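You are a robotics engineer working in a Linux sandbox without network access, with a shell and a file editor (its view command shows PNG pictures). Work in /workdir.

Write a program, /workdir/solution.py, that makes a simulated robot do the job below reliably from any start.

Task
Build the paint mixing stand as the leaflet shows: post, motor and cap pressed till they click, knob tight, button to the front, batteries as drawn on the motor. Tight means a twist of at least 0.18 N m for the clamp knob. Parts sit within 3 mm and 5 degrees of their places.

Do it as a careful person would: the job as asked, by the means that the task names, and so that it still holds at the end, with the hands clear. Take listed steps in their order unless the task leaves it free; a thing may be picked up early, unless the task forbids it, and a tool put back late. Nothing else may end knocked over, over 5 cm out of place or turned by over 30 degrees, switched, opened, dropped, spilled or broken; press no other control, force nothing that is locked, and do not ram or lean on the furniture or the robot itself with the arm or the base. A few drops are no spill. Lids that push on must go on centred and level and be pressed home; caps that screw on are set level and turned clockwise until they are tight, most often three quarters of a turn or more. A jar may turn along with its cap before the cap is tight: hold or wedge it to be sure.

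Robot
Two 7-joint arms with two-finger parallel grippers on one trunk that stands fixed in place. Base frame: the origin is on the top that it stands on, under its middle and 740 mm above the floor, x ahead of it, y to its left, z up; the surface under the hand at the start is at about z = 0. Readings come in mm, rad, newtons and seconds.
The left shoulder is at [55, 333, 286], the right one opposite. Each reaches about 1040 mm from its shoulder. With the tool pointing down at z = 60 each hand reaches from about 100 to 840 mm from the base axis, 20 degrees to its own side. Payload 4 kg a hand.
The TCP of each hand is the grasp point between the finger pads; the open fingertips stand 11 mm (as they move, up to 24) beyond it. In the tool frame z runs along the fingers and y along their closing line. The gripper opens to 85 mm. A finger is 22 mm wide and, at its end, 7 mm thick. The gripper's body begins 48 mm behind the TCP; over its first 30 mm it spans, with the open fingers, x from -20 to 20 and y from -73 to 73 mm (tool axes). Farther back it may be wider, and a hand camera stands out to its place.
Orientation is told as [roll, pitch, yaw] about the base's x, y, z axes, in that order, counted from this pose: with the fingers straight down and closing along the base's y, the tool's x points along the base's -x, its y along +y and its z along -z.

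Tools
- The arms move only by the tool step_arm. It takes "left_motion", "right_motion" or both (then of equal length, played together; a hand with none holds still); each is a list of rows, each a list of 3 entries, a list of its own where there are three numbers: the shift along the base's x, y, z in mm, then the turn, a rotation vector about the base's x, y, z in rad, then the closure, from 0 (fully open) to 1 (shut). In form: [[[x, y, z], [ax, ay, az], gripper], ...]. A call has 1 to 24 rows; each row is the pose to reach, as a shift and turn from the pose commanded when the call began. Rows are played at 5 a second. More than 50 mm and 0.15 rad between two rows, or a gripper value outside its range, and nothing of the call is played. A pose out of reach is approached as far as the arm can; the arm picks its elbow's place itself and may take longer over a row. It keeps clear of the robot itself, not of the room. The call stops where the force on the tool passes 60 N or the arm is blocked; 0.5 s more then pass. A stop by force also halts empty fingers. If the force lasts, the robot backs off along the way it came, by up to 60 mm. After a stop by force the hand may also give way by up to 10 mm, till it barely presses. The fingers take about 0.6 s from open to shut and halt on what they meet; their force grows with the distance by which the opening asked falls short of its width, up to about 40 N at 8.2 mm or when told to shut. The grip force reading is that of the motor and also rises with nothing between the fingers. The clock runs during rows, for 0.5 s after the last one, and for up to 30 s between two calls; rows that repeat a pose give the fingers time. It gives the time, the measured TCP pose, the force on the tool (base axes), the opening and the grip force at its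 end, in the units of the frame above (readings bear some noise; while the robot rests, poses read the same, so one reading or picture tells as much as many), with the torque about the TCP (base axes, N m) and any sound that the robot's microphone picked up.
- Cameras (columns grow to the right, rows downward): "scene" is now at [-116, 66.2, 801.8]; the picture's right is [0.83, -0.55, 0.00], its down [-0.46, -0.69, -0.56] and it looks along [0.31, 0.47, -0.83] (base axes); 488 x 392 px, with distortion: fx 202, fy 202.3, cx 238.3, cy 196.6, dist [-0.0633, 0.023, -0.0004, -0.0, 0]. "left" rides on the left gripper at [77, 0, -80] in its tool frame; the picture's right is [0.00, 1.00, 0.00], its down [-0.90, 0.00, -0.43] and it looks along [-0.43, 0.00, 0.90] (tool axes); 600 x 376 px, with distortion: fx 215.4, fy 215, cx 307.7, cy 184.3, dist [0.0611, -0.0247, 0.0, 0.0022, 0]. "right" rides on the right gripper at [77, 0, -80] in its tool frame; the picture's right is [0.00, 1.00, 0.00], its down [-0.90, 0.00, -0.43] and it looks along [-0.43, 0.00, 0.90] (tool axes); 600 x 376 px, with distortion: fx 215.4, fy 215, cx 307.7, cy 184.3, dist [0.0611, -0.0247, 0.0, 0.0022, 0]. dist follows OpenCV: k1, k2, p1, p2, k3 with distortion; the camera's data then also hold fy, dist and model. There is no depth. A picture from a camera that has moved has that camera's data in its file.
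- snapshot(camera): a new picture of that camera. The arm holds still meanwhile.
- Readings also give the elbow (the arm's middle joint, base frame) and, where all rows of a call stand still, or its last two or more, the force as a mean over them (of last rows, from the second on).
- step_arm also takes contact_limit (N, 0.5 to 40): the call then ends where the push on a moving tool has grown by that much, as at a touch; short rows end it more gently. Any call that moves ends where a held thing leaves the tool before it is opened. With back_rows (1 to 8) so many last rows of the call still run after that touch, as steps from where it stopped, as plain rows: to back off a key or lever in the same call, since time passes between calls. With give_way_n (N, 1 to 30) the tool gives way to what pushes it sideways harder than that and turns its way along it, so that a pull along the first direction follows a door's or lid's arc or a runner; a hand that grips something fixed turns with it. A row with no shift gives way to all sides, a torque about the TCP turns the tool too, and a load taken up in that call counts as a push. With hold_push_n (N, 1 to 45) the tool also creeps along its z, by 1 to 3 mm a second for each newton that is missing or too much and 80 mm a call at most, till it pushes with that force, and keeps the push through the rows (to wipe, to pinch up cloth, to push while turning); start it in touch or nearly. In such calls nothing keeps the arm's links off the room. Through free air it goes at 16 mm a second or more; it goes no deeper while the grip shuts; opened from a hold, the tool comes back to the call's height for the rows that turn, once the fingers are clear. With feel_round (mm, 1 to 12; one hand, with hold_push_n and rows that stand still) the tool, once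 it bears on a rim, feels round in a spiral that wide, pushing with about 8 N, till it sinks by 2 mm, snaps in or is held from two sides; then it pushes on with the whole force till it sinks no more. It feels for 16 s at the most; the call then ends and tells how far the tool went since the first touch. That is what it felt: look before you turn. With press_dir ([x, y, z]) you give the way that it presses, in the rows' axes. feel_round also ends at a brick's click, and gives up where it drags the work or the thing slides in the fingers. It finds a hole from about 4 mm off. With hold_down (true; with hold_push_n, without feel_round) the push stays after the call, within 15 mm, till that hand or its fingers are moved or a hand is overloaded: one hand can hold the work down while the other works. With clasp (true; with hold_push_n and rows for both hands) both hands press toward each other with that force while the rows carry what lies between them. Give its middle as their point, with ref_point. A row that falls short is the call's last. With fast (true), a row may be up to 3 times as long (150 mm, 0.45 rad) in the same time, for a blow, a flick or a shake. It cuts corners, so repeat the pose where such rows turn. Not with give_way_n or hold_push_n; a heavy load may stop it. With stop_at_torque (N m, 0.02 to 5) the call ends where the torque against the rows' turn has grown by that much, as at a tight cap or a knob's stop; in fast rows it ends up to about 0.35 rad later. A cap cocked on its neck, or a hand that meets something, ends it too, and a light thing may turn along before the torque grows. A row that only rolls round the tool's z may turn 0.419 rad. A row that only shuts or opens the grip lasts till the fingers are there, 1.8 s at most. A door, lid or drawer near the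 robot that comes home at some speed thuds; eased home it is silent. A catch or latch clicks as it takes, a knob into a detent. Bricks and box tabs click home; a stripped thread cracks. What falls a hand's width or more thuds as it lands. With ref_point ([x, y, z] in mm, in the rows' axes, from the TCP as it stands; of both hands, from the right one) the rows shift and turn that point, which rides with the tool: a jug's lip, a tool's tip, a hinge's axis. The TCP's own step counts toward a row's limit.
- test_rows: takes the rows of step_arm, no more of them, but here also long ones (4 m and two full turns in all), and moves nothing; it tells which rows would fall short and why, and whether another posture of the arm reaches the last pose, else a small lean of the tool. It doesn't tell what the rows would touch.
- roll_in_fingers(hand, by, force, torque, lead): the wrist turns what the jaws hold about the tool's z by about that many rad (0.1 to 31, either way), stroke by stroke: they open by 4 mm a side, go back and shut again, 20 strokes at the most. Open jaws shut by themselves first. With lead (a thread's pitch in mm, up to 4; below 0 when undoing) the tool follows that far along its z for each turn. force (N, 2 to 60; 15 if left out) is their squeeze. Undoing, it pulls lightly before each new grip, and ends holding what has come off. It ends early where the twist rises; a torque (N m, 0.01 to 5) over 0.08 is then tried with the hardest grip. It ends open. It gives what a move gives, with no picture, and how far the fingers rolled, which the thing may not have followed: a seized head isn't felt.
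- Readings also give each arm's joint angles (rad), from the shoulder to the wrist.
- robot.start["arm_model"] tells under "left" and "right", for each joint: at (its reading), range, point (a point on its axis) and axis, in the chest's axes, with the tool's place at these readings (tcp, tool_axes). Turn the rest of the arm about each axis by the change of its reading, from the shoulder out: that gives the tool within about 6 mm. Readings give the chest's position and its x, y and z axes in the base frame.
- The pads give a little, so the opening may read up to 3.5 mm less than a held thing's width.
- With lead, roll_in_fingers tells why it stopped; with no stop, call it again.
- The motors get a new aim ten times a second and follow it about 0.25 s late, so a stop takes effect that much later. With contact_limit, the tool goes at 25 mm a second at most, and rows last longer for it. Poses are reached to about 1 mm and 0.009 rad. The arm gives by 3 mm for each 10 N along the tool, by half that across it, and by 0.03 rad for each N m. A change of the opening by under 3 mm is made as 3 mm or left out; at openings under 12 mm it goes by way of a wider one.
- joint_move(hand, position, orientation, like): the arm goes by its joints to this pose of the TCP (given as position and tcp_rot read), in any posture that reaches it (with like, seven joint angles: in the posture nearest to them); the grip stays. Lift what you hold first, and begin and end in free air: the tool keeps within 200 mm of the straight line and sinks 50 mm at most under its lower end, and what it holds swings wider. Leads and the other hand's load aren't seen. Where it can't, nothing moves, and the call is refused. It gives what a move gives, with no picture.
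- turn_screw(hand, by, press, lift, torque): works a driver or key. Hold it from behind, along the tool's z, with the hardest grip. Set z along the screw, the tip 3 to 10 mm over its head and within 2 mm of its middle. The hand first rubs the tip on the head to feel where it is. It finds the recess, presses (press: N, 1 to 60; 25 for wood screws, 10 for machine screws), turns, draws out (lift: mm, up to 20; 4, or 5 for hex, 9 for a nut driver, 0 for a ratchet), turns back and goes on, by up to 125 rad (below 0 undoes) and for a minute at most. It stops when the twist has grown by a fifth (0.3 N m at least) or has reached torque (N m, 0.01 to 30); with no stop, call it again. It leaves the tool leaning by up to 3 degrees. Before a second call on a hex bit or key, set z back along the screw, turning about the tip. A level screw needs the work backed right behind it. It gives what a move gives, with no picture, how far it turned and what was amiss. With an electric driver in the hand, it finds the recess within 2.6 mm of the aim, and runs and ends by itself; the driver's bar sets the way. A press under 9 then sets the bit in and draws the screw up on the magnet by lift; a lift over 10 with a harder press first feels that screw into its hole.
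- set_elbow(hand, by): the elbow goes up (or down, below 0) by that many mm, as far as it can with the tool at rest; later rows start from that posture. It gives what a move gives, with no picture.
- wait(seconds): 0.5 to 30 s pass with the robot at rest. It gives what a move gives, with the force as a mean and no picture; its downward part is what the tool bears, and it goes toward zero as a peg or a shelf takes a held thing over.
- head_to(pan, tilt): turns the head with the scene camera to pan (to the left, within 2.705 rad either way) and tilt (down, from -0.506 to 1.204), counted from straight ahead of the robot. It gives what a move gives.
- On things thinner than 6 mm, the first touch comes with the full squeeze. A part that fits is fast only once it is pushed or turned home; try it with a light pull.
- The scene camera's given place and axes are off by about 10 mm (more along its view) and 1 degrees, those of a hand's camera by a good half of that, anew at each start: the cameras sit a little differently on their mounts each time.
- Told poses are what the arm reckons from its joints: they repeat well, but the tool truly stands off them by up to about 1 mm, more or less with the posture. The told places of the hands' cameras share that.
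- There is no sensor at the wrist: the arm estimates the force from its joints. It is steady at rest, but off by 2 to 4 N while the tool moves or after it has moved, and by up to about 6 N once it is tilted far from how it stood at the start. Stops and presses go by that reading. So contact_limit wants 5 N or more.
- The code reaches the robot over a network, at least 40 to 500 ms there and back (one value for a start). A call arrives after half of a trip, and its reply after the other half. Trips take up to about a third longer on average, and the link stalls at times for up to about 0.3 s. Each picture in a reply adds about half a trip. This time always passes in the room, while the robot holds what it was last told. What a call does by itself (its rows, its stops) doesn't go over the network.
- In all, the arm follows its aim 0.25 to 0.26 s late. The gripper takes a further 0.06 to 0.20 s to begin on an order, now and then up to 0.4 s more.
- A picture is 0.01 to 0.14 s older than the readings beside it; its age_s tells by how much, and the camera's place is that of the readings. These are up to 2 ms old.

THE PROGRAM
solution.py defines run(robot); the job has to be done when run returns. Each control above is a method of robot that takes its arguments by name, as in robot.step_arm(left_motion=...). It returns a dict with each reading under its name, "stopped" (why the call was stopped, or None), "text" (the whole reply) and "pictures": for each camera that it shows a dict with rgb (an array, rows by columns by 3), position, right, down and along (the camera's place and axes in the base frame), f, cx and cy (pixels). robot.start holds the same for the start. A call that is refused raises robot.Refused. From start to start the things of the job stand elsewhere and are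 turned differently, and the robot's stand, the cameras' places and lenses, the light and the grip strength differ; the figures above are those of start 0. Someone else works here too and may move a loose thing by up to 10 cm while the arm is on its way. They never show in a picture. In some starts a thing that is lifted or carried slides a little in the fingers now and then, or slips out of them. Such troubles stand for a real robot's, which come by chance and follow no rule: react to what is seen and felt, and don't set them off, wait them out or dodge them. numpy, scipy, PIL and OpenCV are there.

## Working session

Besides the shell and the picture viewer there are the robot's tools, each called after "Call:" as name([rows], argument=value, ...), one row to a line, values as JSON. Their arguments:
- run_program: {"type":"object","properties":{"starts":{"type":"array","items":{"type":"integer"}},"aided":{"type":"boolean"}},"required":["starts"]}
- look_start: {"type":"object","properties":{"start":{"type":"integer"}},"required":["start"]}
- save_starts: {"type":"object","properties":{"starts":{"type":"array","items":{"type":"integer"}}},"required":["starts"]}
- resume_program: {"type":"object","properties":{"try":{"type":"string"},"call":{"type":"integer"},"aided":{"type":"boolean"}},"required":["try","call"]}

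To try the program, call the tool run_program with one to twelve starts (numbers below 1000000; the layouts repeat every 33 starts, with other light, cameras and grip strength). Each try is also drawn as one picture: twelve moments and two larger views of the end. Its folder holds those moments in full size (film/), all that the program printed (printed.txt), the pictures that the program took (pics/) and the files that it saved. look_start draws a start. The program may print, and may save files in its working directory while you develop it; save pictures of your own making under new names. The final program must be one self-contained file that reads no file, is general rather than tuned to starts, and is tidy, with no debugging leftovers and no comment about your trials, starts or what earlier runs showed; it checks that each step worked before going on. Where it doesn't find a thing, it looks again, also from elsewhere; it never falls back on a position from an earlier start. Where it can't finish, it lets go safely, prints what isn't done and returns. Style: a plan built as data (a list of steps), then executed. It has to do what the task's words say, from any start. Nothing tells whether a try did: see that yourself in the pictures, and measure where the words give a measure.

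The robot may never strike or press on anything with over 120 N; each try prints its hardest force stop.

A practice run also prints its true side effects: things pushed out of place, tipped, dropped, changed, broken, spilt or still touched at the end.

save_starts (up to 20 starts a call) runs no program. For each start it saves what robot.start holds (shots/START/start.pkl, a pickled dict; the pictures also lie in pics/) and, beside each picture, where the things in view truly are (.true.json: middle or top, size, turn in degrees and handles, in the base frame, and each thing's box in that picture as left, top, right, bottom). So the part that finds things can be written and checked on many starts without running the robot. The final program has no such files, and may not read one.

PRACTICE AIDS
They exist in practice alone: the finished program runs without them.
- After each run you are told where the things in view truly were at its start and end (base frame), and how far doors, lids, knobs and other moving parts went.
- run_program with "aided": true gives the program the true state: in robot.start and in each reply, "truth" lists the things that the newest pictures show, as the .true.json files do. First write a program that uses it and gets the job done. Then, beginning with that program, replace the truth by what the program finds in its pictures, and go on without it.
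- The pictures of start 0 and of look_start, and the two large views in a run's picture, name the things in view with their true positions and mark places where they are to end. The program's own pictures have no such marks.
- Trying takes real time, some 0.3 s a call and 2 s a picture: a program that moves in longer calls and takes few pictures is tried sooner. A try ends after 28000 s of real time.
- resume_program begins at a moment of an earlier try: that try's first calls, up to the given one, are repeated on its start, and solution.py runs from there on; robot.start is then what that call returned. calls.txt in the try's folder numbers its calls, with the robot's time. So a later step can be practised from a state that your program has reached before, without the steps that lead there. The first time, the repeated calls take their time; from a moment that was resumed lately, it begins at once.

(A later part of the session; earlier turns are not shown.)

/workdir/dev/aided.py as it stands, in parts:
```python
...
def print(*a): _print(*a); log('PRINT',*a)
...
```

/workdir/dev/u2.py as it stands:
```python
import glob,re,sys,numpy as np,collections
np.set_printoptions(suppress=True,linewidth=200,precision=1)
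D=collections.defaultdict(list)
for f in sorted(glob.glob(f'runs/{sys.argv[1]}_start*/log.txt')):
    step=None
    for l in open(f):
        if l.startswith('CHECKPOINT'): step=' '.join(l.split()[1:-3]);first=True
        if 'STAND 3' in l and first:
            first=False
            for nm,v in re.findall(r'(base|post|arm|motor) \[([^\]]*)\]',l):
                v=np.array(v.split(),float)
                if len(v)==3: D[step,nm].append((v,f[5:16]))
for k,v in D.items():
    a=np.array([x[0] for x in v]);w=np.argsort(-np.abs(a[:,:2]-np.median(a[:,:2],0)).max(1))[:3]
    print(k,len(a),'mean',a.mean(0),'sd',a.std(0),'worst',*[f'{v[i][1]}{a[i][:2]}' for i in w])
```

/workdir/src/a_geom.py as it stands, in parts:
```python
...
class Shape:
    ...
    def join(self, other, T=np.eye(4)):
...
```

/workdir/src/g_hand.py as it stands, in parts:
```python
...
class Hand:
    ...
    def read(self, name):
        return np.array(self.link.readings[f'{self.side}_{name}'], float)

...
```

```bash
cd /workdir && cat dev/r21.py; python dev/r21.py 026; python dev/r21.py 025; python dev/u2.py 026 | grep "'arm',.*'post'"; awk '/CHECKPOINT knob/{p=1} /CHECKPOINT whisk/{p=0} p' runs/026_start68/log.txt | cut -c1-330 | tail -32
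```

```text
exec(open('dev/off.py').read())
import re
for d in sorted(glob.glob('runs/'+sys.argv[1]+'_start*')):
    run=d.split('/')[1];S=shots(run);out=[];seen=set()
    for s in S:
        F={k:T for k,T,f in s['things'] if f};n=sum(f for k,T,f in s['things'])
        if 'arm' in F and s['tag'].endswith('inspect') and n not in seen:
            seen.add(n);B=inverse(F['base']);p=apply(B@F['arm'],np.array([49.5,0,14.]))
            out.append(f"{p[1]:+.1f}(b{heading(F['base'])+90:+.1f} p{(heading(B@F['post'])+45)%90-45:+.1f})")
    print(run,*out)
026_start59 -0.8(b+0.3 p-0.1) +0.8(b+0.0 p+0.1) -2.4(b-0.1 p-0.1) -1.9(b+0.1 p-0.1) -1.5(b+0.1 p-0.1) -2.1(b-0.1 p-0.1) -1.7(b-0.1 p-0.1)
026_start60 -0.0(b-0.1 p+0.1) -0.1(b+0.3 p+0.0) -1.7(b+0.2 p-0.1) -1.3(b+0.1 p-0.1) -1.2(b+0.3 p-0.1) -2.5(b+0.3 p-0.1) -2.1(b+0.2 p-0.1)
026_start63 -0.4(b-0.1 p-0.0) -1.9(b+0.4 p-0.1) -1.1(b+0.0 p-0.0) -0.8(b-0.0 p-0.0) -0.6(b+0.2 p-0.1) -1.0(b+0.1 p-0.0) -1.1(b+0.1 p-0.0)
026_start64 -0.6(b+0.1 p-0.1) -0.1(b-0.5 p-0.0) -0.3(b-0.0 p+0.0) -0.0(b-0.1 p+0.0) +0.1(b+0.0 p+0.0) -0.8(b+0.0 p-0.0) -0.6(b-0.2 p+0.0)
026_start65 -0.5(b-0.1 p-0.1) +0.1(b+0.0 p-0.0) -1.7(b-0.0 p-0.1) -1.1(b-0.1 p-0.1) -1.1(b-0.1 p-0.0) -1.5(b+0.1 p-0.1) -1.4(b+0.1 p-0.1)
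026_start66 +0.4(b-0.1 p+0.3) +0.5(b+0.0 p-0.0) -2.1(b+0.0 p-0.1) -1.4(b+0.1 p+0.0) -1.4(b+0.2 p-0.0) -2.0(b+0.1 p-0.1) -1.3(b-0.2 p-0.0)
026_start67 +0.3(b-0.3 p+0.2) -0.2(b+0.2 p-0.1) -1.4(b+0.0 p-0.0) -1.1(b-0.1 p+0.0) -1.5(b-0.1 p-0.1) -1.6(b-0.2 p-0.0) -1.6(b+0.2 p-0.1)
026_start68 +0.2(b-0.3 p+0.1) -0.1(b-0.1 p+0.0) -2.2(b-0.0 p-0.1) -2.0(b+0.1 p-0.1) -3.4(b+0.1 p-0.2) -2.7(b-0.0 p-0.1) -2.7(b-0.0 p-0.1)
025_start54 -0.6(b+0.0 p+0.0) -0.6(b+0.0 p+0.1) -2.0(b-0.2 p-0.1) -1.7(b-0.1 p-0.0) -2.5(b+0.0 p-0.1) -2.6(b+0.1 p-0.1) -2.7(b+0.1 p-0.1)
025_start56 -0.4(b+0.2 p-0.1) -0.5(b+0.1 p-0.1) -1.9(b+0.4 p-0.1) -1.2(b+0.1 p-0.1) +0.4(b-0.2 p+0.0) -1.4(b+0.0 p-0.0) -1.2(b+0.1 p-0.1)
025_start59
025_start60 +0.3(b-0.2 p+0.2) +0.3(b+0.1 p-0.0) -0.8(b+0.2 p-0.0) +0.1(b+0.1 p+0.0) -0.0(b+0.3 p-0.0) -1.4(b+0.3 p-0.0) -1.1(b+0.2 p-0.0)
025_start61 -0.4(b+0.3 p+0.1) -0.0(b+0.2 p-0.1) -1.0(b+0.1 p-0.0) -0.4(b-0.1 p+0.0) +0.3(b+0.1 p-0.0) -1.2(b+0.0 p-0.0) -1.1(b+0.1 p-0.0)
025_start62 +0.2(b-0.2 p+0.1) +0.0(b+0.1 p-0.1) -1.2(b+0.3 p-0.1) +0.1(b+0.0 p+0.0) -2.2(b+0.5 p-0.1) -0.8(b+0.1 p-0.0) -1.0(b+0.2 p-0.1)
('arm', 'post') 8 mean [ 0.6  0.2 -0. ] sd [0.7 0.6 0.2] worst 026_start59[-0.4  1.5] 026_start67[1.7 0.5] 026_start64[ 1.5 -0.6]
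  [43] HELD knob [281.4 340.3  38.1] y-120.2 l0.4 0.52 0.53 0.50 0.49 0.51 slid [0.6 0.6 1.3] [-0.3  0.1  0.2] TRUE [280.0, 339.0, 37.0] -75.0 0 27.0
#145 t352 step_ r 13  [295.6 184.6 203.8] [  -0.4   -0.1 -120. ] F [-1.   0.2  0.4] w 29.3 36.4
#146 t354 step_ r 3  [295.2 184.5 221.1] [  -0.4    0.  -120. ] F [-0.5  0.4  0.3] w 29.3 36.8
#147 t355 step_ r 4  [329.4 164.5 221. ] [  -0.4    0.  -120. ] F [-1.1  0.4  0.4] w 29.3 36.7
  [44] HELD knob [329.6 164.2 197.7] y-120.2 l0.3 0.61 0.64 0.57 0.58 0.62 slid [-0.2  0.4  2.6] [-0.2  0.2  0.2] TRUE [329.0, 164.0, 198.0] -75.0 0 188.0
#149 t358 step_ r 6  [260.  204.6 220.6] [  -0.3   -0.1 -119.9] F [0.2 0.  0.8] w 29.3 36.6
  [45] HELD knob [260.6 204.8 198.2] y-120.1 l0.1 0.64 0.66 0.58 0.59 0.69 slid [0.5 0.5 1.7] [-0.2  0.1  0.2] TRUE [260.0, 204.0, 198.0] -75.0 0 188.0
  [45] STAND 2 0.80 base [ 0.3  1.3 -0.1] l0.0/0 arm [0.1 0.6 0. ] l2.9/3 post [ 0.3  0.2 -0.1] l0.2/0
#151 t361 step_ r 7  [294.6 185.  192.7] [   0.     0.1 -120. ] F [-0.3 -0.7  0.8] w 29.3 36.6
  [46] HELD knob [295.3 185.2 170.3] y-120.1 l0.4 0.60 0.62 0.55 0.55 0.65 slid [0.4 0.4 1.7] [-0.2  0.2  0.1] TRUE [294.0, 184.0, 170.0] -75.0 0 160.0
  [46] STAND 3 0.79 base [ 0.5  1.3 -0.1] l0.0/0 arm [ 0.3  0.6 -0. ] l2.8/3 post [ 0.4  0.3 -0.1] l0.1/0
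#153 t364 step_ r 3  [294.4 184.7 189.2] [  -0.3   -0.2 -120. ] F [-0.1 -0.8  0.8] w 29.3 37.2
#154 t366 step_ r 6 {'contact_limit': 6} [295.3 185.5 181.2] [  -0.3   -0.2 -120. ] F [ 0.7  0.8 -1. ] w 29.3 37.1
#155 t367 step_ r 5 {'contact_limit': 6} [295.2 185.5 181.2] [  -0.1   -0.2 -120. ] F [ 0.6 -0.2  0.5] w 29.3 37.3 stopped in row 4 (right 
  hold_on knob proud 6.9 off [0.5 0.5]
  enter knob proud 6.9 off [0.5 0.5]
#156 t370 step_ r 8 {'hold_push_n': 5} [295.1 185.5 181.2] [  -0.1   -0.1 -120. ] F [ 1.5 -0.6  5.1] w 29.3 36.8
  hold_on knob proud 6.9 off [0.4 0.5]
#157 t372 step_ r 2  [295.2 185.6 181.2] [  -0.1   -0.1 -119.9] F [-0.1 -0.8  0.4] w 44.5 0.0
#158 t376 step_ r 14  [294.4 184.8 176.5] [  0.2  -0.2 -57.8] F [-0.6  0.4  1.3] w 44.5 0.0
#159 t410 roll_ r  {'by': 8, 'force': 20, 'torque': 0.33, 'lead': 1.0} [293.9 185.1 174.7] [   0.5   -0.3 -156.8] F [-0.1 -0.5 -0.7] w 44.5 0.1 fingers rolled: 7.994 strokes: 4
#160 t415 step_ r 20  [295.6 185.  173.3] [  0.2   0.  -57.8] F [-0.3 -0.6  0.3] w 44.5 0.1
#161 t450 roll_ r  {'by': 8, 'force': 20, 'torque': 0.33, 'lead': 1.0} [294.6 185.2 171.9] [   0.7    0.1 -156.7] F [-0.5 -1.1  0.8] w 45.2 0.0 fingers rolled: 7.994 strokes: 4
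#162 t455 step_ r 20  [295.5 185.3 173.3] [ -0.1   0.2 -55.9] F [-1.  -0.6  0.8] w 45.2 0.1
#163 t490 roll_ r  {'by': 8, 'force': 20, 'torque': 0.33, 'lead': 1.0} [294.8 185.2 171.5] [   0.    -0.2 -154.7] F [-0.9 -0.3  0.5] w 45.2 0.0 fingers rolled: 7.994 strokes: 4
#164 t495 step_ r 20  [295.2 184.7 172.8] [  0.2  -0.2 -55.2] F [ 0.4 -0.3  1. ] w 45.2 0.2
#165 t529 roll_ r  {'by': 8, 'force': 20, 'torque': 0.33, 'lead': 1.0} [295.  185.6 171.9] [   0.8   -0.3 -153.5] F [-1.   0.3  0.8] w 44.5 0.1 fingers rolled: 7.994 strokes: 4
#166 t534 step_ r 20  [295.6 184.5 172.6] [  0.1   0.2 -54.2] F [ 0.2 -0.3  0.5] w 44.5 0.0
#167 t565 roll_ r  {'by': 8, 'force': 20, 'torque': 0.33, 'lead': 1.0} [295.6 185.4 171.5] [   0.    -0.1 -159.5] F [-0.4 -0.4  1.5] w 45.6 0.1 fingers rolled: 5.934 strokes: 4 stopped: the twist at the wrist rose to the torque asked for
#168 t566 step_ r 2  [295.6 185.4 171.5] [   0.    -0.1 -159.5] F [-0.4 -0.4  1.5] w 45.6 0.0
#169 t568 step_ r 5  [295.7 185.2 246.8] [   0.    -0.1 -159.4] F [-0.4 -1.4  0.4] w 45.6 0.1
  [47] SITS knob 0.72/35 [0.4 0.  1.3] [ 0.5 -0.7  1.5] TRUE [295.0, 185.0, 152.0] -85.0 0 142.0
```

```bash
cd /workdir && grep -B5 -A14 "PRINT motor: the motor is not held" runs/026_start60/log.txt | cut -c1-220; grep -B4 -A3 "PRINT post" runs/026_start60/log.txt | cut -c1-220
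```

```text
  [77] SEE motor [335.4 415.6  19.9] y29.8 l99.2 0.79/109 0.79/109 TRUE [335.0, 415.0, 19.0] 30.0 99 -8.0
#290 t818 step_ r 3 {'contact_limit': 9} [355.2 379.9  27.2] [  0.1  54.2 -60.1] F [ 3.8 -1.   0.3] w 55.9 0.1
#291 t819 step_ r 2  [355.6 379.8  27.6] [  0.2  54.2 -60.1] F [ 4.  -0.7  0.8] w 42.0 43.2
#292 t820 step_ r 3  [356.1 379.5  57.7] [  0.2  54.2 -60.1] F [ 0.8 -0.2 -0.6] w 42.0 0.1
  [78] HELD motor [340.5 404.5  26.1] y31.9 l97.5 0.09 0.10 0.10 0.09 0.12 2nd 0.58 slid [-25.7   0.3   4. ] [ 1.4 -1.7 -1.8] 
PRINT motor: the motor is not held as it should be
#294 t822 step_ r 12  [356.3 379.6  62.4] [  0.2  54.3 -60. ] F [1.4 0.3 0.3] w 22.1 0.0 stopped in row 1 (right hand): the held thing left the tool; the commanded pose is now the measured one
PRINT motor: a move was stopped: stopped in row 1 (right hand): the held thing left the tool; the commanded pose is now the measured one
#295 t823 step_ r 3  [356.4 379.4  62.9] [  0.1  54.2 -60.1] F [2.  0.5 0. ] w 22.1 0.1
#296 t825 step_ r 2  [356.4 379.4  62.9] [  0.1  54.2 -60.1] F [1.9 0.5 0. ] w 55.9 0.0
#297 t827 step_ r 7  [353.3 445.1 197.7] [  0.2  54.2 -60.1] F [ 1.6 -0.3 -0.9] w 55.9 0.0
#298 t830 step_ r 8  [341.  315.8 288.5] [  0.   18.2 -90.2] F [ 1.5 -2.3  0. ] w 84.7 0.0
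#300 t836 step_ r 22  [402.1 298.1 274.4] [  0.1 -28.  120.1] F [ 1.  -1.8  0.2] w 84.7 0.0
#302 t838 step_ r 6  [340.9 281.2 274.6] [ -0.1 -28.3  90.3] F [ 0.2 -1.8  0.3] w 84.7 0.1
#304 t844 step_ r 22  [297.  326.2 289.9] [  -0.3   17.9 -120.3] F [-1.4 -0.9  1.5] w 84.7 0.0
#306 t853 step_ r 14  [ 471.7 -127.1  371.1] [  -0.4    4.5 -167.4] F [ 1.9 -2.6  0.9] w 84.7 0.1
#307 t856 step_ r 14  [ 319.2 -600.   389.7] [ -0.1  -0.2 116. ] F [ 0.5 -1.2 -0.3] w 84.7 0.1
#308 t859 joint r   [ 319.7 -599.6  389.7] [  0.   -0.1 116.2] F [-0.3 -1.5  1.4] w 84.7 0.0
#309 t862 step_ l 15  [338.2 404.2 130.9] [  0.  -28.1 -90.1] F [1.  0.2 0.8] w 84.7 0.0
#311 t868 step_ l 21  [351.8 382.7 191.9] [  0.1 -27.8 150. ] F [2.1 1.2 0.5] w 84.7 0.1
#68 t191 step_ l 3  [424.6 399.6  61.5] [  0.   29.5 -94. ] F [ 1.1  0.7 -3.1] w 19.9 42.9
  [22] HELD post [425.8 411.2  43.6] y-91.8 l86.5 0.90 0.89 0.46 0.90 0.89 slid [-0.4  0.3  0.6] [-0.2  0.   0.1] TRUE [426.0, 412.0, 44.0] 93.0 87 24.0
#70 t193 step_ l 18  [423.4 398.1 152.2] [ -1.4  29.6 -96.3] F [ 0.2  2.1 -1. ] w 0.0 34.5 stopped in row 5 (left hand): the held thing left the tool; the commanded pose is now the measured one
#71 t194 step_ l 3  [423.4 398.  152.1] [ -1.5  29.7 -96.2] F [ 0.1  2.  -1.1] w 0.0 34.5
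PRINT post: a move was stopped: stopped in row 5 (left hand): the held thing left the tool; the commanded pose is now the measured one
#72 t196 step_ l 3  [423.4 398.  152.1] [ -1.5  29.7 -96.2] F [ 0.2  1.9 -1.1] w 0.0 34.0
#73 t197 step_ l 2  [423.4 398.  152.1] [ -1.5  29.7 -96.2] F [ 0.2  1.9 -1.1] w 34.1 0.1
#74 t200 joint l   [424.2 397.8 152.4] [ -1.6  29.6 -96.4] F [ 0.4  2.3 -1.5] w 34.1 0.0
```

```bash
cd /workdir && sed -n 1,94p src/a_geom.py; sed -n 215,270p src/a_geom.py; cat src/b_body.py src/e_kin.py; cat > dev/unused.py <<'E'
import ast,re,collections,glob
src='\n\n'.join(open(f).read() for f in sorted(glob.glob('/workdir/src/[a-y]_*.py')))
tree=ast.parse(src);uses=collections.Counter()
for n in ast.walk(tree):
    if isinstance(n,ast.Name) and isinstance(n.ctx,ast.Load): uses[n.id]+=1
    if isinstance(n,ast.Attribute) and isinstance(n.ctx,ast.Load): uses[n.attr]+=1
for n in ast.walk(tree):
    if isinstance(n,(ast.FunctionDef,ast.ClassDef)) and not uses[n.name] and not n.name.startswith('__'): print('unused def',n.name)
    if isinstance(n,ast.Name) and isinstance(n.ctx,ast.Store) and not uses[n.id] and n.id!='_': print('unused name',n.id)
    if isinstance(n,ast.Attribute) and isinstance(n.ctx,ast.Store) and not uses[n.attr]: print('unused attr',n.attr)
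    if isinstance(n,(ast.Import,ast.ImportFrom)):
        for a in n.names:
            if not uses[a.asname or a.name]: print('unused import',a.name)
    if isinstance(n,ast.FunctionDef):
        loc={x.id for x in ast.walk(n) if isinstance(x,ast.Name) and isinstance(x.ctx,ast.Load)}
        for a in n.args.args:
            if a.arg not in loc and a.arg not in('self','cls'): print('unused arg',n.name,a.arg)
        for x in ast.walk(n):
            if isinstance(x,ast.Name) and isinstance(x.ctx,ast.Store) and x.id not in loc and x.id!='_': print('unused local',n.name,x.id)
print(collections.Counter(min(len(l),140)//5*5 for l in src.splitlines() if len(l)>115))
E
python dev/unused.py
```

```text
import collections
import contextlib
import copy
import functools
import itertools
import math
from dataclasses import dataclass, field
from typing import Callable

import cv2
import numpy as np
from scipy import ndimage
from scipy.spatial import cKDTree
from scipy.spatial.transform import Rotation

# ----------------------------------------------------------------------------
# Poses: 4 x 4 matrices, millimetres
# ----------------------------------------------------------------------------

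X, Y, Z = np.eye(3)
TOOL_DOWN = np.diag([-1.0, 1.0, -1.0])


def unit(v):
    return v / np.maximum(np.linalg.norm(v, axis=-1, keepdims=True), 1e-12)


def pose(position=(0, 0, 0), axes=None):
    T = np.eye(4)
    T[:3, 3] = position
    if axes is not None:
        T[:3, :3] = axes
    return T


def shift(x=0.0, y=0.0, z=0.0):
    return pose((x, y, z))


def raised(T, height):
    return shift(z=height) @ T


def turn(axis, degrees):
    return pose(axes=cv2.Rodrigues(np.asarray(axis, float) * math.radians(degrees))[0])


def nudge(v):
    """The pose of a shift v[:3] and a rotation vector v[3:]."""
    return pose(v[:3], cv2.Rodrigues(np.asarray(v[3:], float))[0])


def inverse(T):
    return pose(-T[:3, :3].T @ T[:3, 3], T[:3, :3].T)


def apply(T, points):
    return np.asarray(points, float) @ T[:3, :3].T + T[:3, 3]


def rotation_between(A, B):
    """The rotation vector, in base axes, that turns pose A into pose B."""
    return Rotation.from_matrix(B[:3, :3] @ A[:3, :3].T).as_rotvec()


def gap(A, B):
    """How far two poses are apart: (mm, degrees)."""
    return (float(np.linalg.norm(A[:3, 3] - B[:3, 3])),
            math.degrees(np.linalg.norm(rotation_between(A, B))))


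def blend(A, B, t):
    return pose(A[:3, 3] + t * (B[:3, 3] - A[:3, 3]),
                cv2.Rodrigues(rotation_between(A, B) * t)[0] @ A[:3, :3])


def heading(T):
    return math.degrees(math.atan2(T[1, 0], T[0, 0]))


def upright(T):
    """The same place and heading, without any lean."""
    return shift(*T[:3, 3]) @ turn(Z, heading(T))


def lean(T):
    """Degrees between a pose's z axis and the vertical."""
    return math.degrees(math.acos(np.clip(T[2, 2], -1, 1)))


# ----------------------------------------------------------------------------
# Shapes: solids lofted through rings of points
# ----------------------------------------------------------------------------

        self.corner = corner

    def distance(self, points):
        q = np.abs((points - self.pose[:3, 3]) @ self.pose[:3, :3]) - self.half
        a, b, up = q[..., 0] + self.corner, q[..., 1] + self.corner, q[..., 2]
        side = np.hypot(np.maximum(a, 0), np.maximum(b, 0)) + np.minimum(np.maximum(a, b), 0) - self.corner
        return np.hypot(np.maximum(side, 0), np.maximum(up, 0)) + np.minimum(np.maximum(side, up), 0)

    def skin(self, spacing):
        """Points all over the surface."""
        lines = [np.linspace(-h, h, max(2, math.ceil(2 * h / spacing) + 1)) for h in self.half]
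        grid = np.stack(np.meshgrid(*lines, indexing='ij'), -1).reshape(-1, 3)
        points = grid[(np.abs(grid) > self.half - 1e-6).any(1)]
        core = np.clip(points[:, :2], self.corner - self.half[:2], self.half[:2] - self.corner)
        out = points[:, :2] - core
        points[:, :2] = core + unit(out) * np.minimum(np.linalg.norm(out, axis=1, keepdims=True), self.corner)
        return apply(self.pose, points)


def rod(diameter, low, high, x=0.0, y=0.0, T=np.eye(4)):
    return Solid(diameter, diameter, low, high, x, y, diameter / 2, T)


def distance_to(solids, points):
    return np.min([solid.distance(points) for solid in solids], axis=0)


class Cloud:
    """Points with margins, in small groups so that groups far from everything can be skipped."""

    def __init__(self, points, margins):
        self.points, self.margins = points, margins
        _, group = np.unique(np.floor(points / 36 + 0.5), axis=0, return_inverse=True)
        self.group = group.ravel()
        count = np.bincount(self.group)
        self.centres = np.stack([np.bincount(self.group, axis) / count for axis in points.T], 1)
        self.radii = np.zeros(len(count))
        np.maximum.at(self.radii, self.group, np.linalg.norm(points - self.centres[self.group], axis=1) + margins)

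    def clearance(self, poses, distance, enough):
        """The least distance from these points, at each of the poses, to what distance() measures."""
        R, t = poses[:, :3, :3], poses[:, :3, 3]
        centres = self.centres @ R.transpose(0, 2, 1) + t[:, None]
        rough = distance(centres.reshape(-1, 3), enough + self.radii.max()).reshape(centres.shape[:2])
        least = np.minimum((rough + self.radii).min(1), enough)
        at, point = np.nonzero(((rough - self.radii < enough) & (least > -5)[:, None])[:, self.group])
        points = np.einsum('nij,nj->ni', R[at], self.points[point]) + t[at]
        np.minimum.at(least, at, distance(points, enough + self.margins.max()) - self.margins[point])
        return least
# ----------------------------------------------------------------------------
# The robot's own body
# ----------------------------------------------------------------------------

FULL_OPENING = 85.0
WRIST_BEHIND = 309.5
LINK_RADIUS = 60.0


def fingertip(opening):
    """How far the fingertips stand beyond the TCP."""
    return math.sqrt(57.49 ** 2 - (opening / 2 - 5.7) ** 2) - 33


def finger_link(start, end, thick, wide):
    """A bar between two points of the tool's y-z plane."""
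    dy, dz = np.subtract(end, start)
    T = shift(0, *start) @ turn(X, -math.degrees(math.atan2(dy, dz)))
    return Solid(wide, thick, -3, math.hypot(dy, dz) + 3, T=T)


@functools.lru_cache(maxsize=None)
def gripper(opening):
    """The gripper's solids in the tool frame: pads, links and body."""
    half, tip = opening / 2, fingertip(opening)
    swing = math.radians(33.2) - math.atan2(half - 5.7, tip + 33)
    knuckle = np.array([30.6 + 31.7 * math.cos(swing), -83.5 + 31.7 * math.sin(swing)])
    heel, spur = np.array([half + 7, tip - 44]), np.array([half + 25.5, tip - 50])
    pads, links = [], []
    for side in (1, -1):
        pads += [Solid(22, 7, tip - 37.5, tip, y=side * (half + 3.5)),
                 Solid(15, 5.5, tip - 40, tip - 7, y=side * (half + 9.75))]
        bars = [((12.7, -77), heel, 12, 39), (heel, spur, 11, 27), (spur + (0, 2), knuckle, 13, 27),
                ((30.6, -83), knuckle, 12, 14)]
        links += [finger_link(np.multiply(a, (side, 1)), np.multiply(b, (side, 1)), *size) for a, b, *size in bars]
    body = [Solid(36, 56, -80, -48), Solid(64, 84, -99, -76, corner=25), rod(76, -200, -99),
            rod(92, -WRIST_BEHIND, -200), Solid(26, 34, -120, -80, x=-44), Solid(30, 36, -112, -82, x=81),
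            Solid(40, 24, -128, -102, x=55), Solid(50, 94, -162, -140, x=60)]
    return pads, links, body


@functools.lru_cache(maxsize=None)
def gripper_cloud(opening):
    skins = [(solid.skin(spacing), margin)
             for solids, spacing, margin in zip(gripper(opening), (6, 11, 17), (0.0, 2.0, 6.0)) for solid in solids]
    return Cloud(np.concatenate([skin for skin, _ in skins]),
                 np.concatenate([np.full(len(skin), margin) for skin, margin in skins]))


HAND_SPHERES = np.array([[0, 0, -5, 55], [0, 0, -70, 75], [75, 0, -100, 32], [50, 0, -150, 58], [0, 0, -150, 45],
                         [0, 0, -205, 52], [0, 0, -260, 52]], float)

TRUNK = ([rod(100, 0, 235, 60, y) for y in (330, -330)]
         + [rod(112, 0, 60), Solid(190, 66, 60, 112, x=-38, corner=15),
            Solid(56, 44, 0, 700, T=shift(-10, 0, 100) @ turn(Y, -7)), rod(190, 730, 880, x=-100)])
SHOULDERS = [rod(146, 235, 340, 60, y) for y in (330, -330)]
# ----------------------------------------------------------------------------
# The arms' kinematics
# ----------------------------------------------------------------------------

class Chain:
    """One arm's joints, for many postures at a time."""

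    def __init__(self, model, chest):
        self.at = np.array(model['at'], float)
        self.low, self.high = np.array(model['range'], float).T
        self.points = apply(chest, model['point'])
        self.axes = unit(np.array(model['axis'], float)) @ chest[:3, :3].T
        axes = Rotation.from_matrix(np.array(model['tool_axes'], float).T).as_matrix()
        self.tool = chest @ pose(model['tcp'], axes)
        self.cross = np.array([np.cross(np.eye(3), axis) for axis in self.axes])
        self.shoulder = self.points[1]
        self.roll_sense = np.sign(self.axes[6] @ self.tool[:3, 2])

    def forward(self, q):
        """The tool's poses, and each joint's point and axis."""
        R, t = np.tile(np.eye(3), (len(q), 1, 1)), np.zeros((len(q), 3))
        points, axes = [], []
        for angle, point, axis, K in zip((q - self.at).T, self.points, self.axes, self.cross):
            points.append(R @ point + t)
            axes.append(R @ axis)
            R = R @ (np.eye(3) + np.sin(angle)[:, None, None] * K + (1 - np.cos(angle))[:, None, None] * (K @ K))
            t = points[-1] - R @ point
        T = np.tile(np.eye(4), (len(q), 1, 1))
        T[:, :3, :3], T[:, :3, 3] = R @ self.tool[:3, :3], R @ self.tool[:3, 3] + t
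        return T, np.stack(points, 1), np.stack(axes, 1)

    def solve(self, goals, q, rounds=4):
        """The postures nearest to q that reach the goals, and whether they do."""
        for k in range(rounds + 1):
            T, points, axes = self.forward(q)
            twist = Rotation.from_matrix(goals[:, :3, :3] @ T[:, :3, :3].transpose(0, 2, 1)).as_rotvec()
            error = np.c_[(goals[:, :3, 3] - T[:, :3, 3]) / 300, twist]
            if k == rounds:
                return q, np.linalg.norm(error, axis=1) < 6e-3
            J = np.concatenate([np.cross(axes, T[:, None, :3, 3] - points) / 300, axes], 2)
            step = (J @ np.linalg.solve(J.transpose(0, 2, 1) @ J + 2e-4 * np.eye(6), error[..., None]))[..., 0]
            q = q + step / np.maximum(1, np.abs(step).max(1, keepdims=True) / 0.5)

    def postures(self, goals):
        """Elbow-up postures that reach the goals, and whether they do."""
        wrist = wrist_of(goals) - self.shoulder
        upper, fore = (np.linalg.norm(self.points[k + 2] - self.points[k]) for k in (1, 3))
        far = np.linalg.norm(wrist, axis=1)
        q = np.zeros((len(goals), 7))
        q[:, 3] = np.arccos(np.clip((far ** 2 - upper ** 2 - fore ** 2) / (2 * upper * fore), -0.99, 0.99))
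        q[:, 1] = np.arccos(wrist[:, 2] / far) - np.arctan2(fore * np.sin(q[:, 3]), upper + fore * np.cos(q[:, 3]))
        q[:, 0] = np.arctan2(wrist[:, 1], wrist[:, 0]) * np.sign(self.axes[0][2])
        _, _, axes = self.forward(q)
        forearm = axes[:, 4] * self.roll_sense
        q[:, 5] = np.arccos(np.clip(np.einsum('ij,ij->i', forearm, goals[:, :3, 2]), -1, 1))
        q[:, 4] = angle_about(axes[:, 4], axes[:, 5], np.cross(forearm, goals[:, :3, 2]))
        T, _, axes = self.forward(q)
        q[:, 6] = angle_about(axes[:, 6], T[:, :3, 0], goals[:, :3, 0])
        q, reached = self.solve(goals, q)
        q[:, 6] = (q[:, 6] + math.pi) % (2 * math.pi) - math.pi
        return q, reached

    def slack(self, q):
        """How far each posture is from its nearest joint stop, or from a stretched elbow or wrist."""
        room = np.minimum(q - self.low, self.high - q)
        room[:, 3] = np.minimum(3 * room[:, 3], q[:, 3] - 0.3)
        room[:, 5] = 2 * np.minimum(room[:, 5], q[:, 5])
        room[:, 6] *= 0.8
        return room.min(1)

    def links(self, q):
        """Centres of spheres that cover the upper arm and the forearm."""
        _, points, _ = self.forward(q)
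        shoulder, elbow, wrist = (points[:, [k]] for k in (1, 3, 5))
        share = np.linspace(0, 1, 7)[1:, None]
        return np.concatenate([shoulder + share * (elbow - shoulder), elbow + share * (wrist - elbow)], 1)

    def spheres(self, q, with_hand=True):
        """Rows of centre and radius that cover the arm in one posture."""
        links = self.links(q[None])[0]
        hand = apply(self.forward(q[None])[0][0], HAND_SPHERES[:, :3])
        arm = np.c_[links, np.full(len(links), LINK_RADIUS)]
        return np.r_[arm, np.c_[hand, HAND_SPHERES[:, 3]]] if with_hand else arm


def wrist_of(tools):
    return tools[..., :3, 3] - tools[..., :3, 2] * WRIST_BEHIND


def angle_about(axis, a, b):
    return np.arctan2(np.einsum('ij,ij->i', axis, np.cross(a, b)), np.einsum('ij,ij->i', a, b))


def tool_pose(position, yaw=0.0, pitch=0.0, roll=0.0):
    return shift(*position) @ turn(Z, yaw) @ turn(Y, pitch) @ turn(X, roll) @ pose(axes=TOOL_DOWN)
unused def lean
Counter({115: 25, 120: 21, 125: 9})
```

```bash
cd /workdir && awk 'length>120{print FILENAME":"FNR": "$0}' src/*.py; grep -n "tool_pose(" src/*.py | cut -c1-150
```

```text
src/c_parts.py:31:         found.append(Grip(T @ tip @ turn(Y, pitch) @ pose(axes=TOOL_DOWN) @ shift(z=-fingertip(width)), width, fits, cost))
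src/c_parts.py:88:     return Shape().loft(slab(183, 109.6, 1, 17.9, 2.8), 'slate').loft(socket, 'slate', bottom=False, top=False, plain=(3,))
src/c_parts.py:100:     sizes = [(17, 0), (19.95, 1.2), (19.95, 99.9), (32.1, 105.7), (32.1, 109.8), (14.25, 109.8), (14.25, 121), (11, 123.2)]
src/c_parts.py:105:                 grips(14.4, (0, 0, 116), 4.5, [0], [0]) + grips(14.4, (0, 0, 116), 4.5, [0], both_ways(12, 24), cost=0.4)
src/c_parts.py:162:     shape.join(Shape().loft([circle(11.5, z, y=47.5, sides=12) for z in (15, 19)], 'orange', bottom=False, plain=(0,)), front)
src/c_parts.py:196:                 twin=shift(z=24) @ turn(X, 180), mouth=np.concatenate([rectangle(24 * k, 14 * k, 0) for k in (0.3, 0.6, 1)]),
src/d_view.py:141:     """A pose to be found: thought to be T, give or take sigma (mm, degrees) along and about the axes of a frame on it."""
src/d_view.py:190:             slopes.append(np.c_[across @ frame[:3, :3], np.cross(local - frame[:3, 3], across) @ frame[:3, :3]] * place.scale)
src/h_plan.py:336:     return list(filter(None, [like(target), lying if cosine.max() < -0.5 else [], like(start) if cosine.max() < 0.9 else []]))
src/i_see.py:93:     T, support, _ = max((best_guise(thing, views, things, start, (8, 5, 3, 2)) for start in starts), key=lambda fit: fit[1])
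src/j_find.py:43:     likely = np.dstack([(1 + (((tone - np.float32(mean)) / np.float32(spread)) ** 2).sum(2) / 6) ** -4.5 / np.prod(spread)
src/j_find.py:135:             return distance_to(solids, apply(inverse(thing.pose), np.dstack([self.grid, np.full(self.grid.shape[:2], z)])))
src/j_find.py:173:     """How much of a thing's faces, or of those in a region, the views show in their own or a given paint, and in all."""
src/j_find.py:183:         agreed, asked = agreed + say @ shown[np.arange(len(paints)), paints if paint is None else paint], asked + say.sum()
src/j_find.py:246:                 scores[thing], edges[thing] = support * like + 0.1 * hollow, (support - 0.4) * count / len(near) + 20 * hollow
src/j_find.py:265:         things += filter(None, [identify(kind, guesses + census.guesses(kind, things, 4, kind in fallen), views, things)])
src/k_eyes.py:39:             sightings += [Sighting(view, thing.kind.shape, (place,), screens(view, thing, things), (errors[view.side], shake))
src/m_bench.py:78:                 hand.command('joint_move', position=hand.aim[:3, 3].tolist(), orientation=turned.tolist(), like=q.tolist())
src/m_bench.py:255:         if support < 0.25 or abs(hand.opening - grip.width) > 4 or gap(load.grasp @ grip.tool, np.eye(4))[0] > LONGEST_SLIDE:
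src/n_fitting.py:6:                                    if 0 < math.hypot(i / 5, j / 2.4) <= 1), key=lambda aside: math.hypot(aside[0], 2 * aside[1]))
src/n_fitting.py:132:             stopped = hand.command('roll_in_fingers', by=8, force=20, torque=KNOB_TWIST, lead=KNOB_PITCH)['stopped'] or ''
src/y_job.py:128:                 if plan_carries(self.hands, self.world.without(other), thing, self.seat_of(step)) and self.move_early(later):
src/y_job.py:207:         self.world, self.astray = world.without(*lost).plus(thing), [other for other in self.astray if other not in lost]
src/e_kin.py:94:def tool_pose(position, yaw=0.0, pitch=0.0, roll=0.0):
src/h_plan.py:226:    tools = np.array([tool_pose((0, 0, 0), yaw, pitch) for yaw in range(0, 360, 30) for pitch in (-28, -14, 0, 18)])
src/h_plan.py:251:    q = hand.chain.postures(tool_pose(PARKING[hand.side], 90)[None])[0][0]
src/h_plan.py:321:        grip, away = thing.kind.grips[k], tool_pose(PARKING[hands[hand].side], 90)
src/m_bench.py:114:                    self.travel(hand, tool_pose((x, y, SWEEP_HEIGHT), yaw + turned), FULL_OPENING)
```

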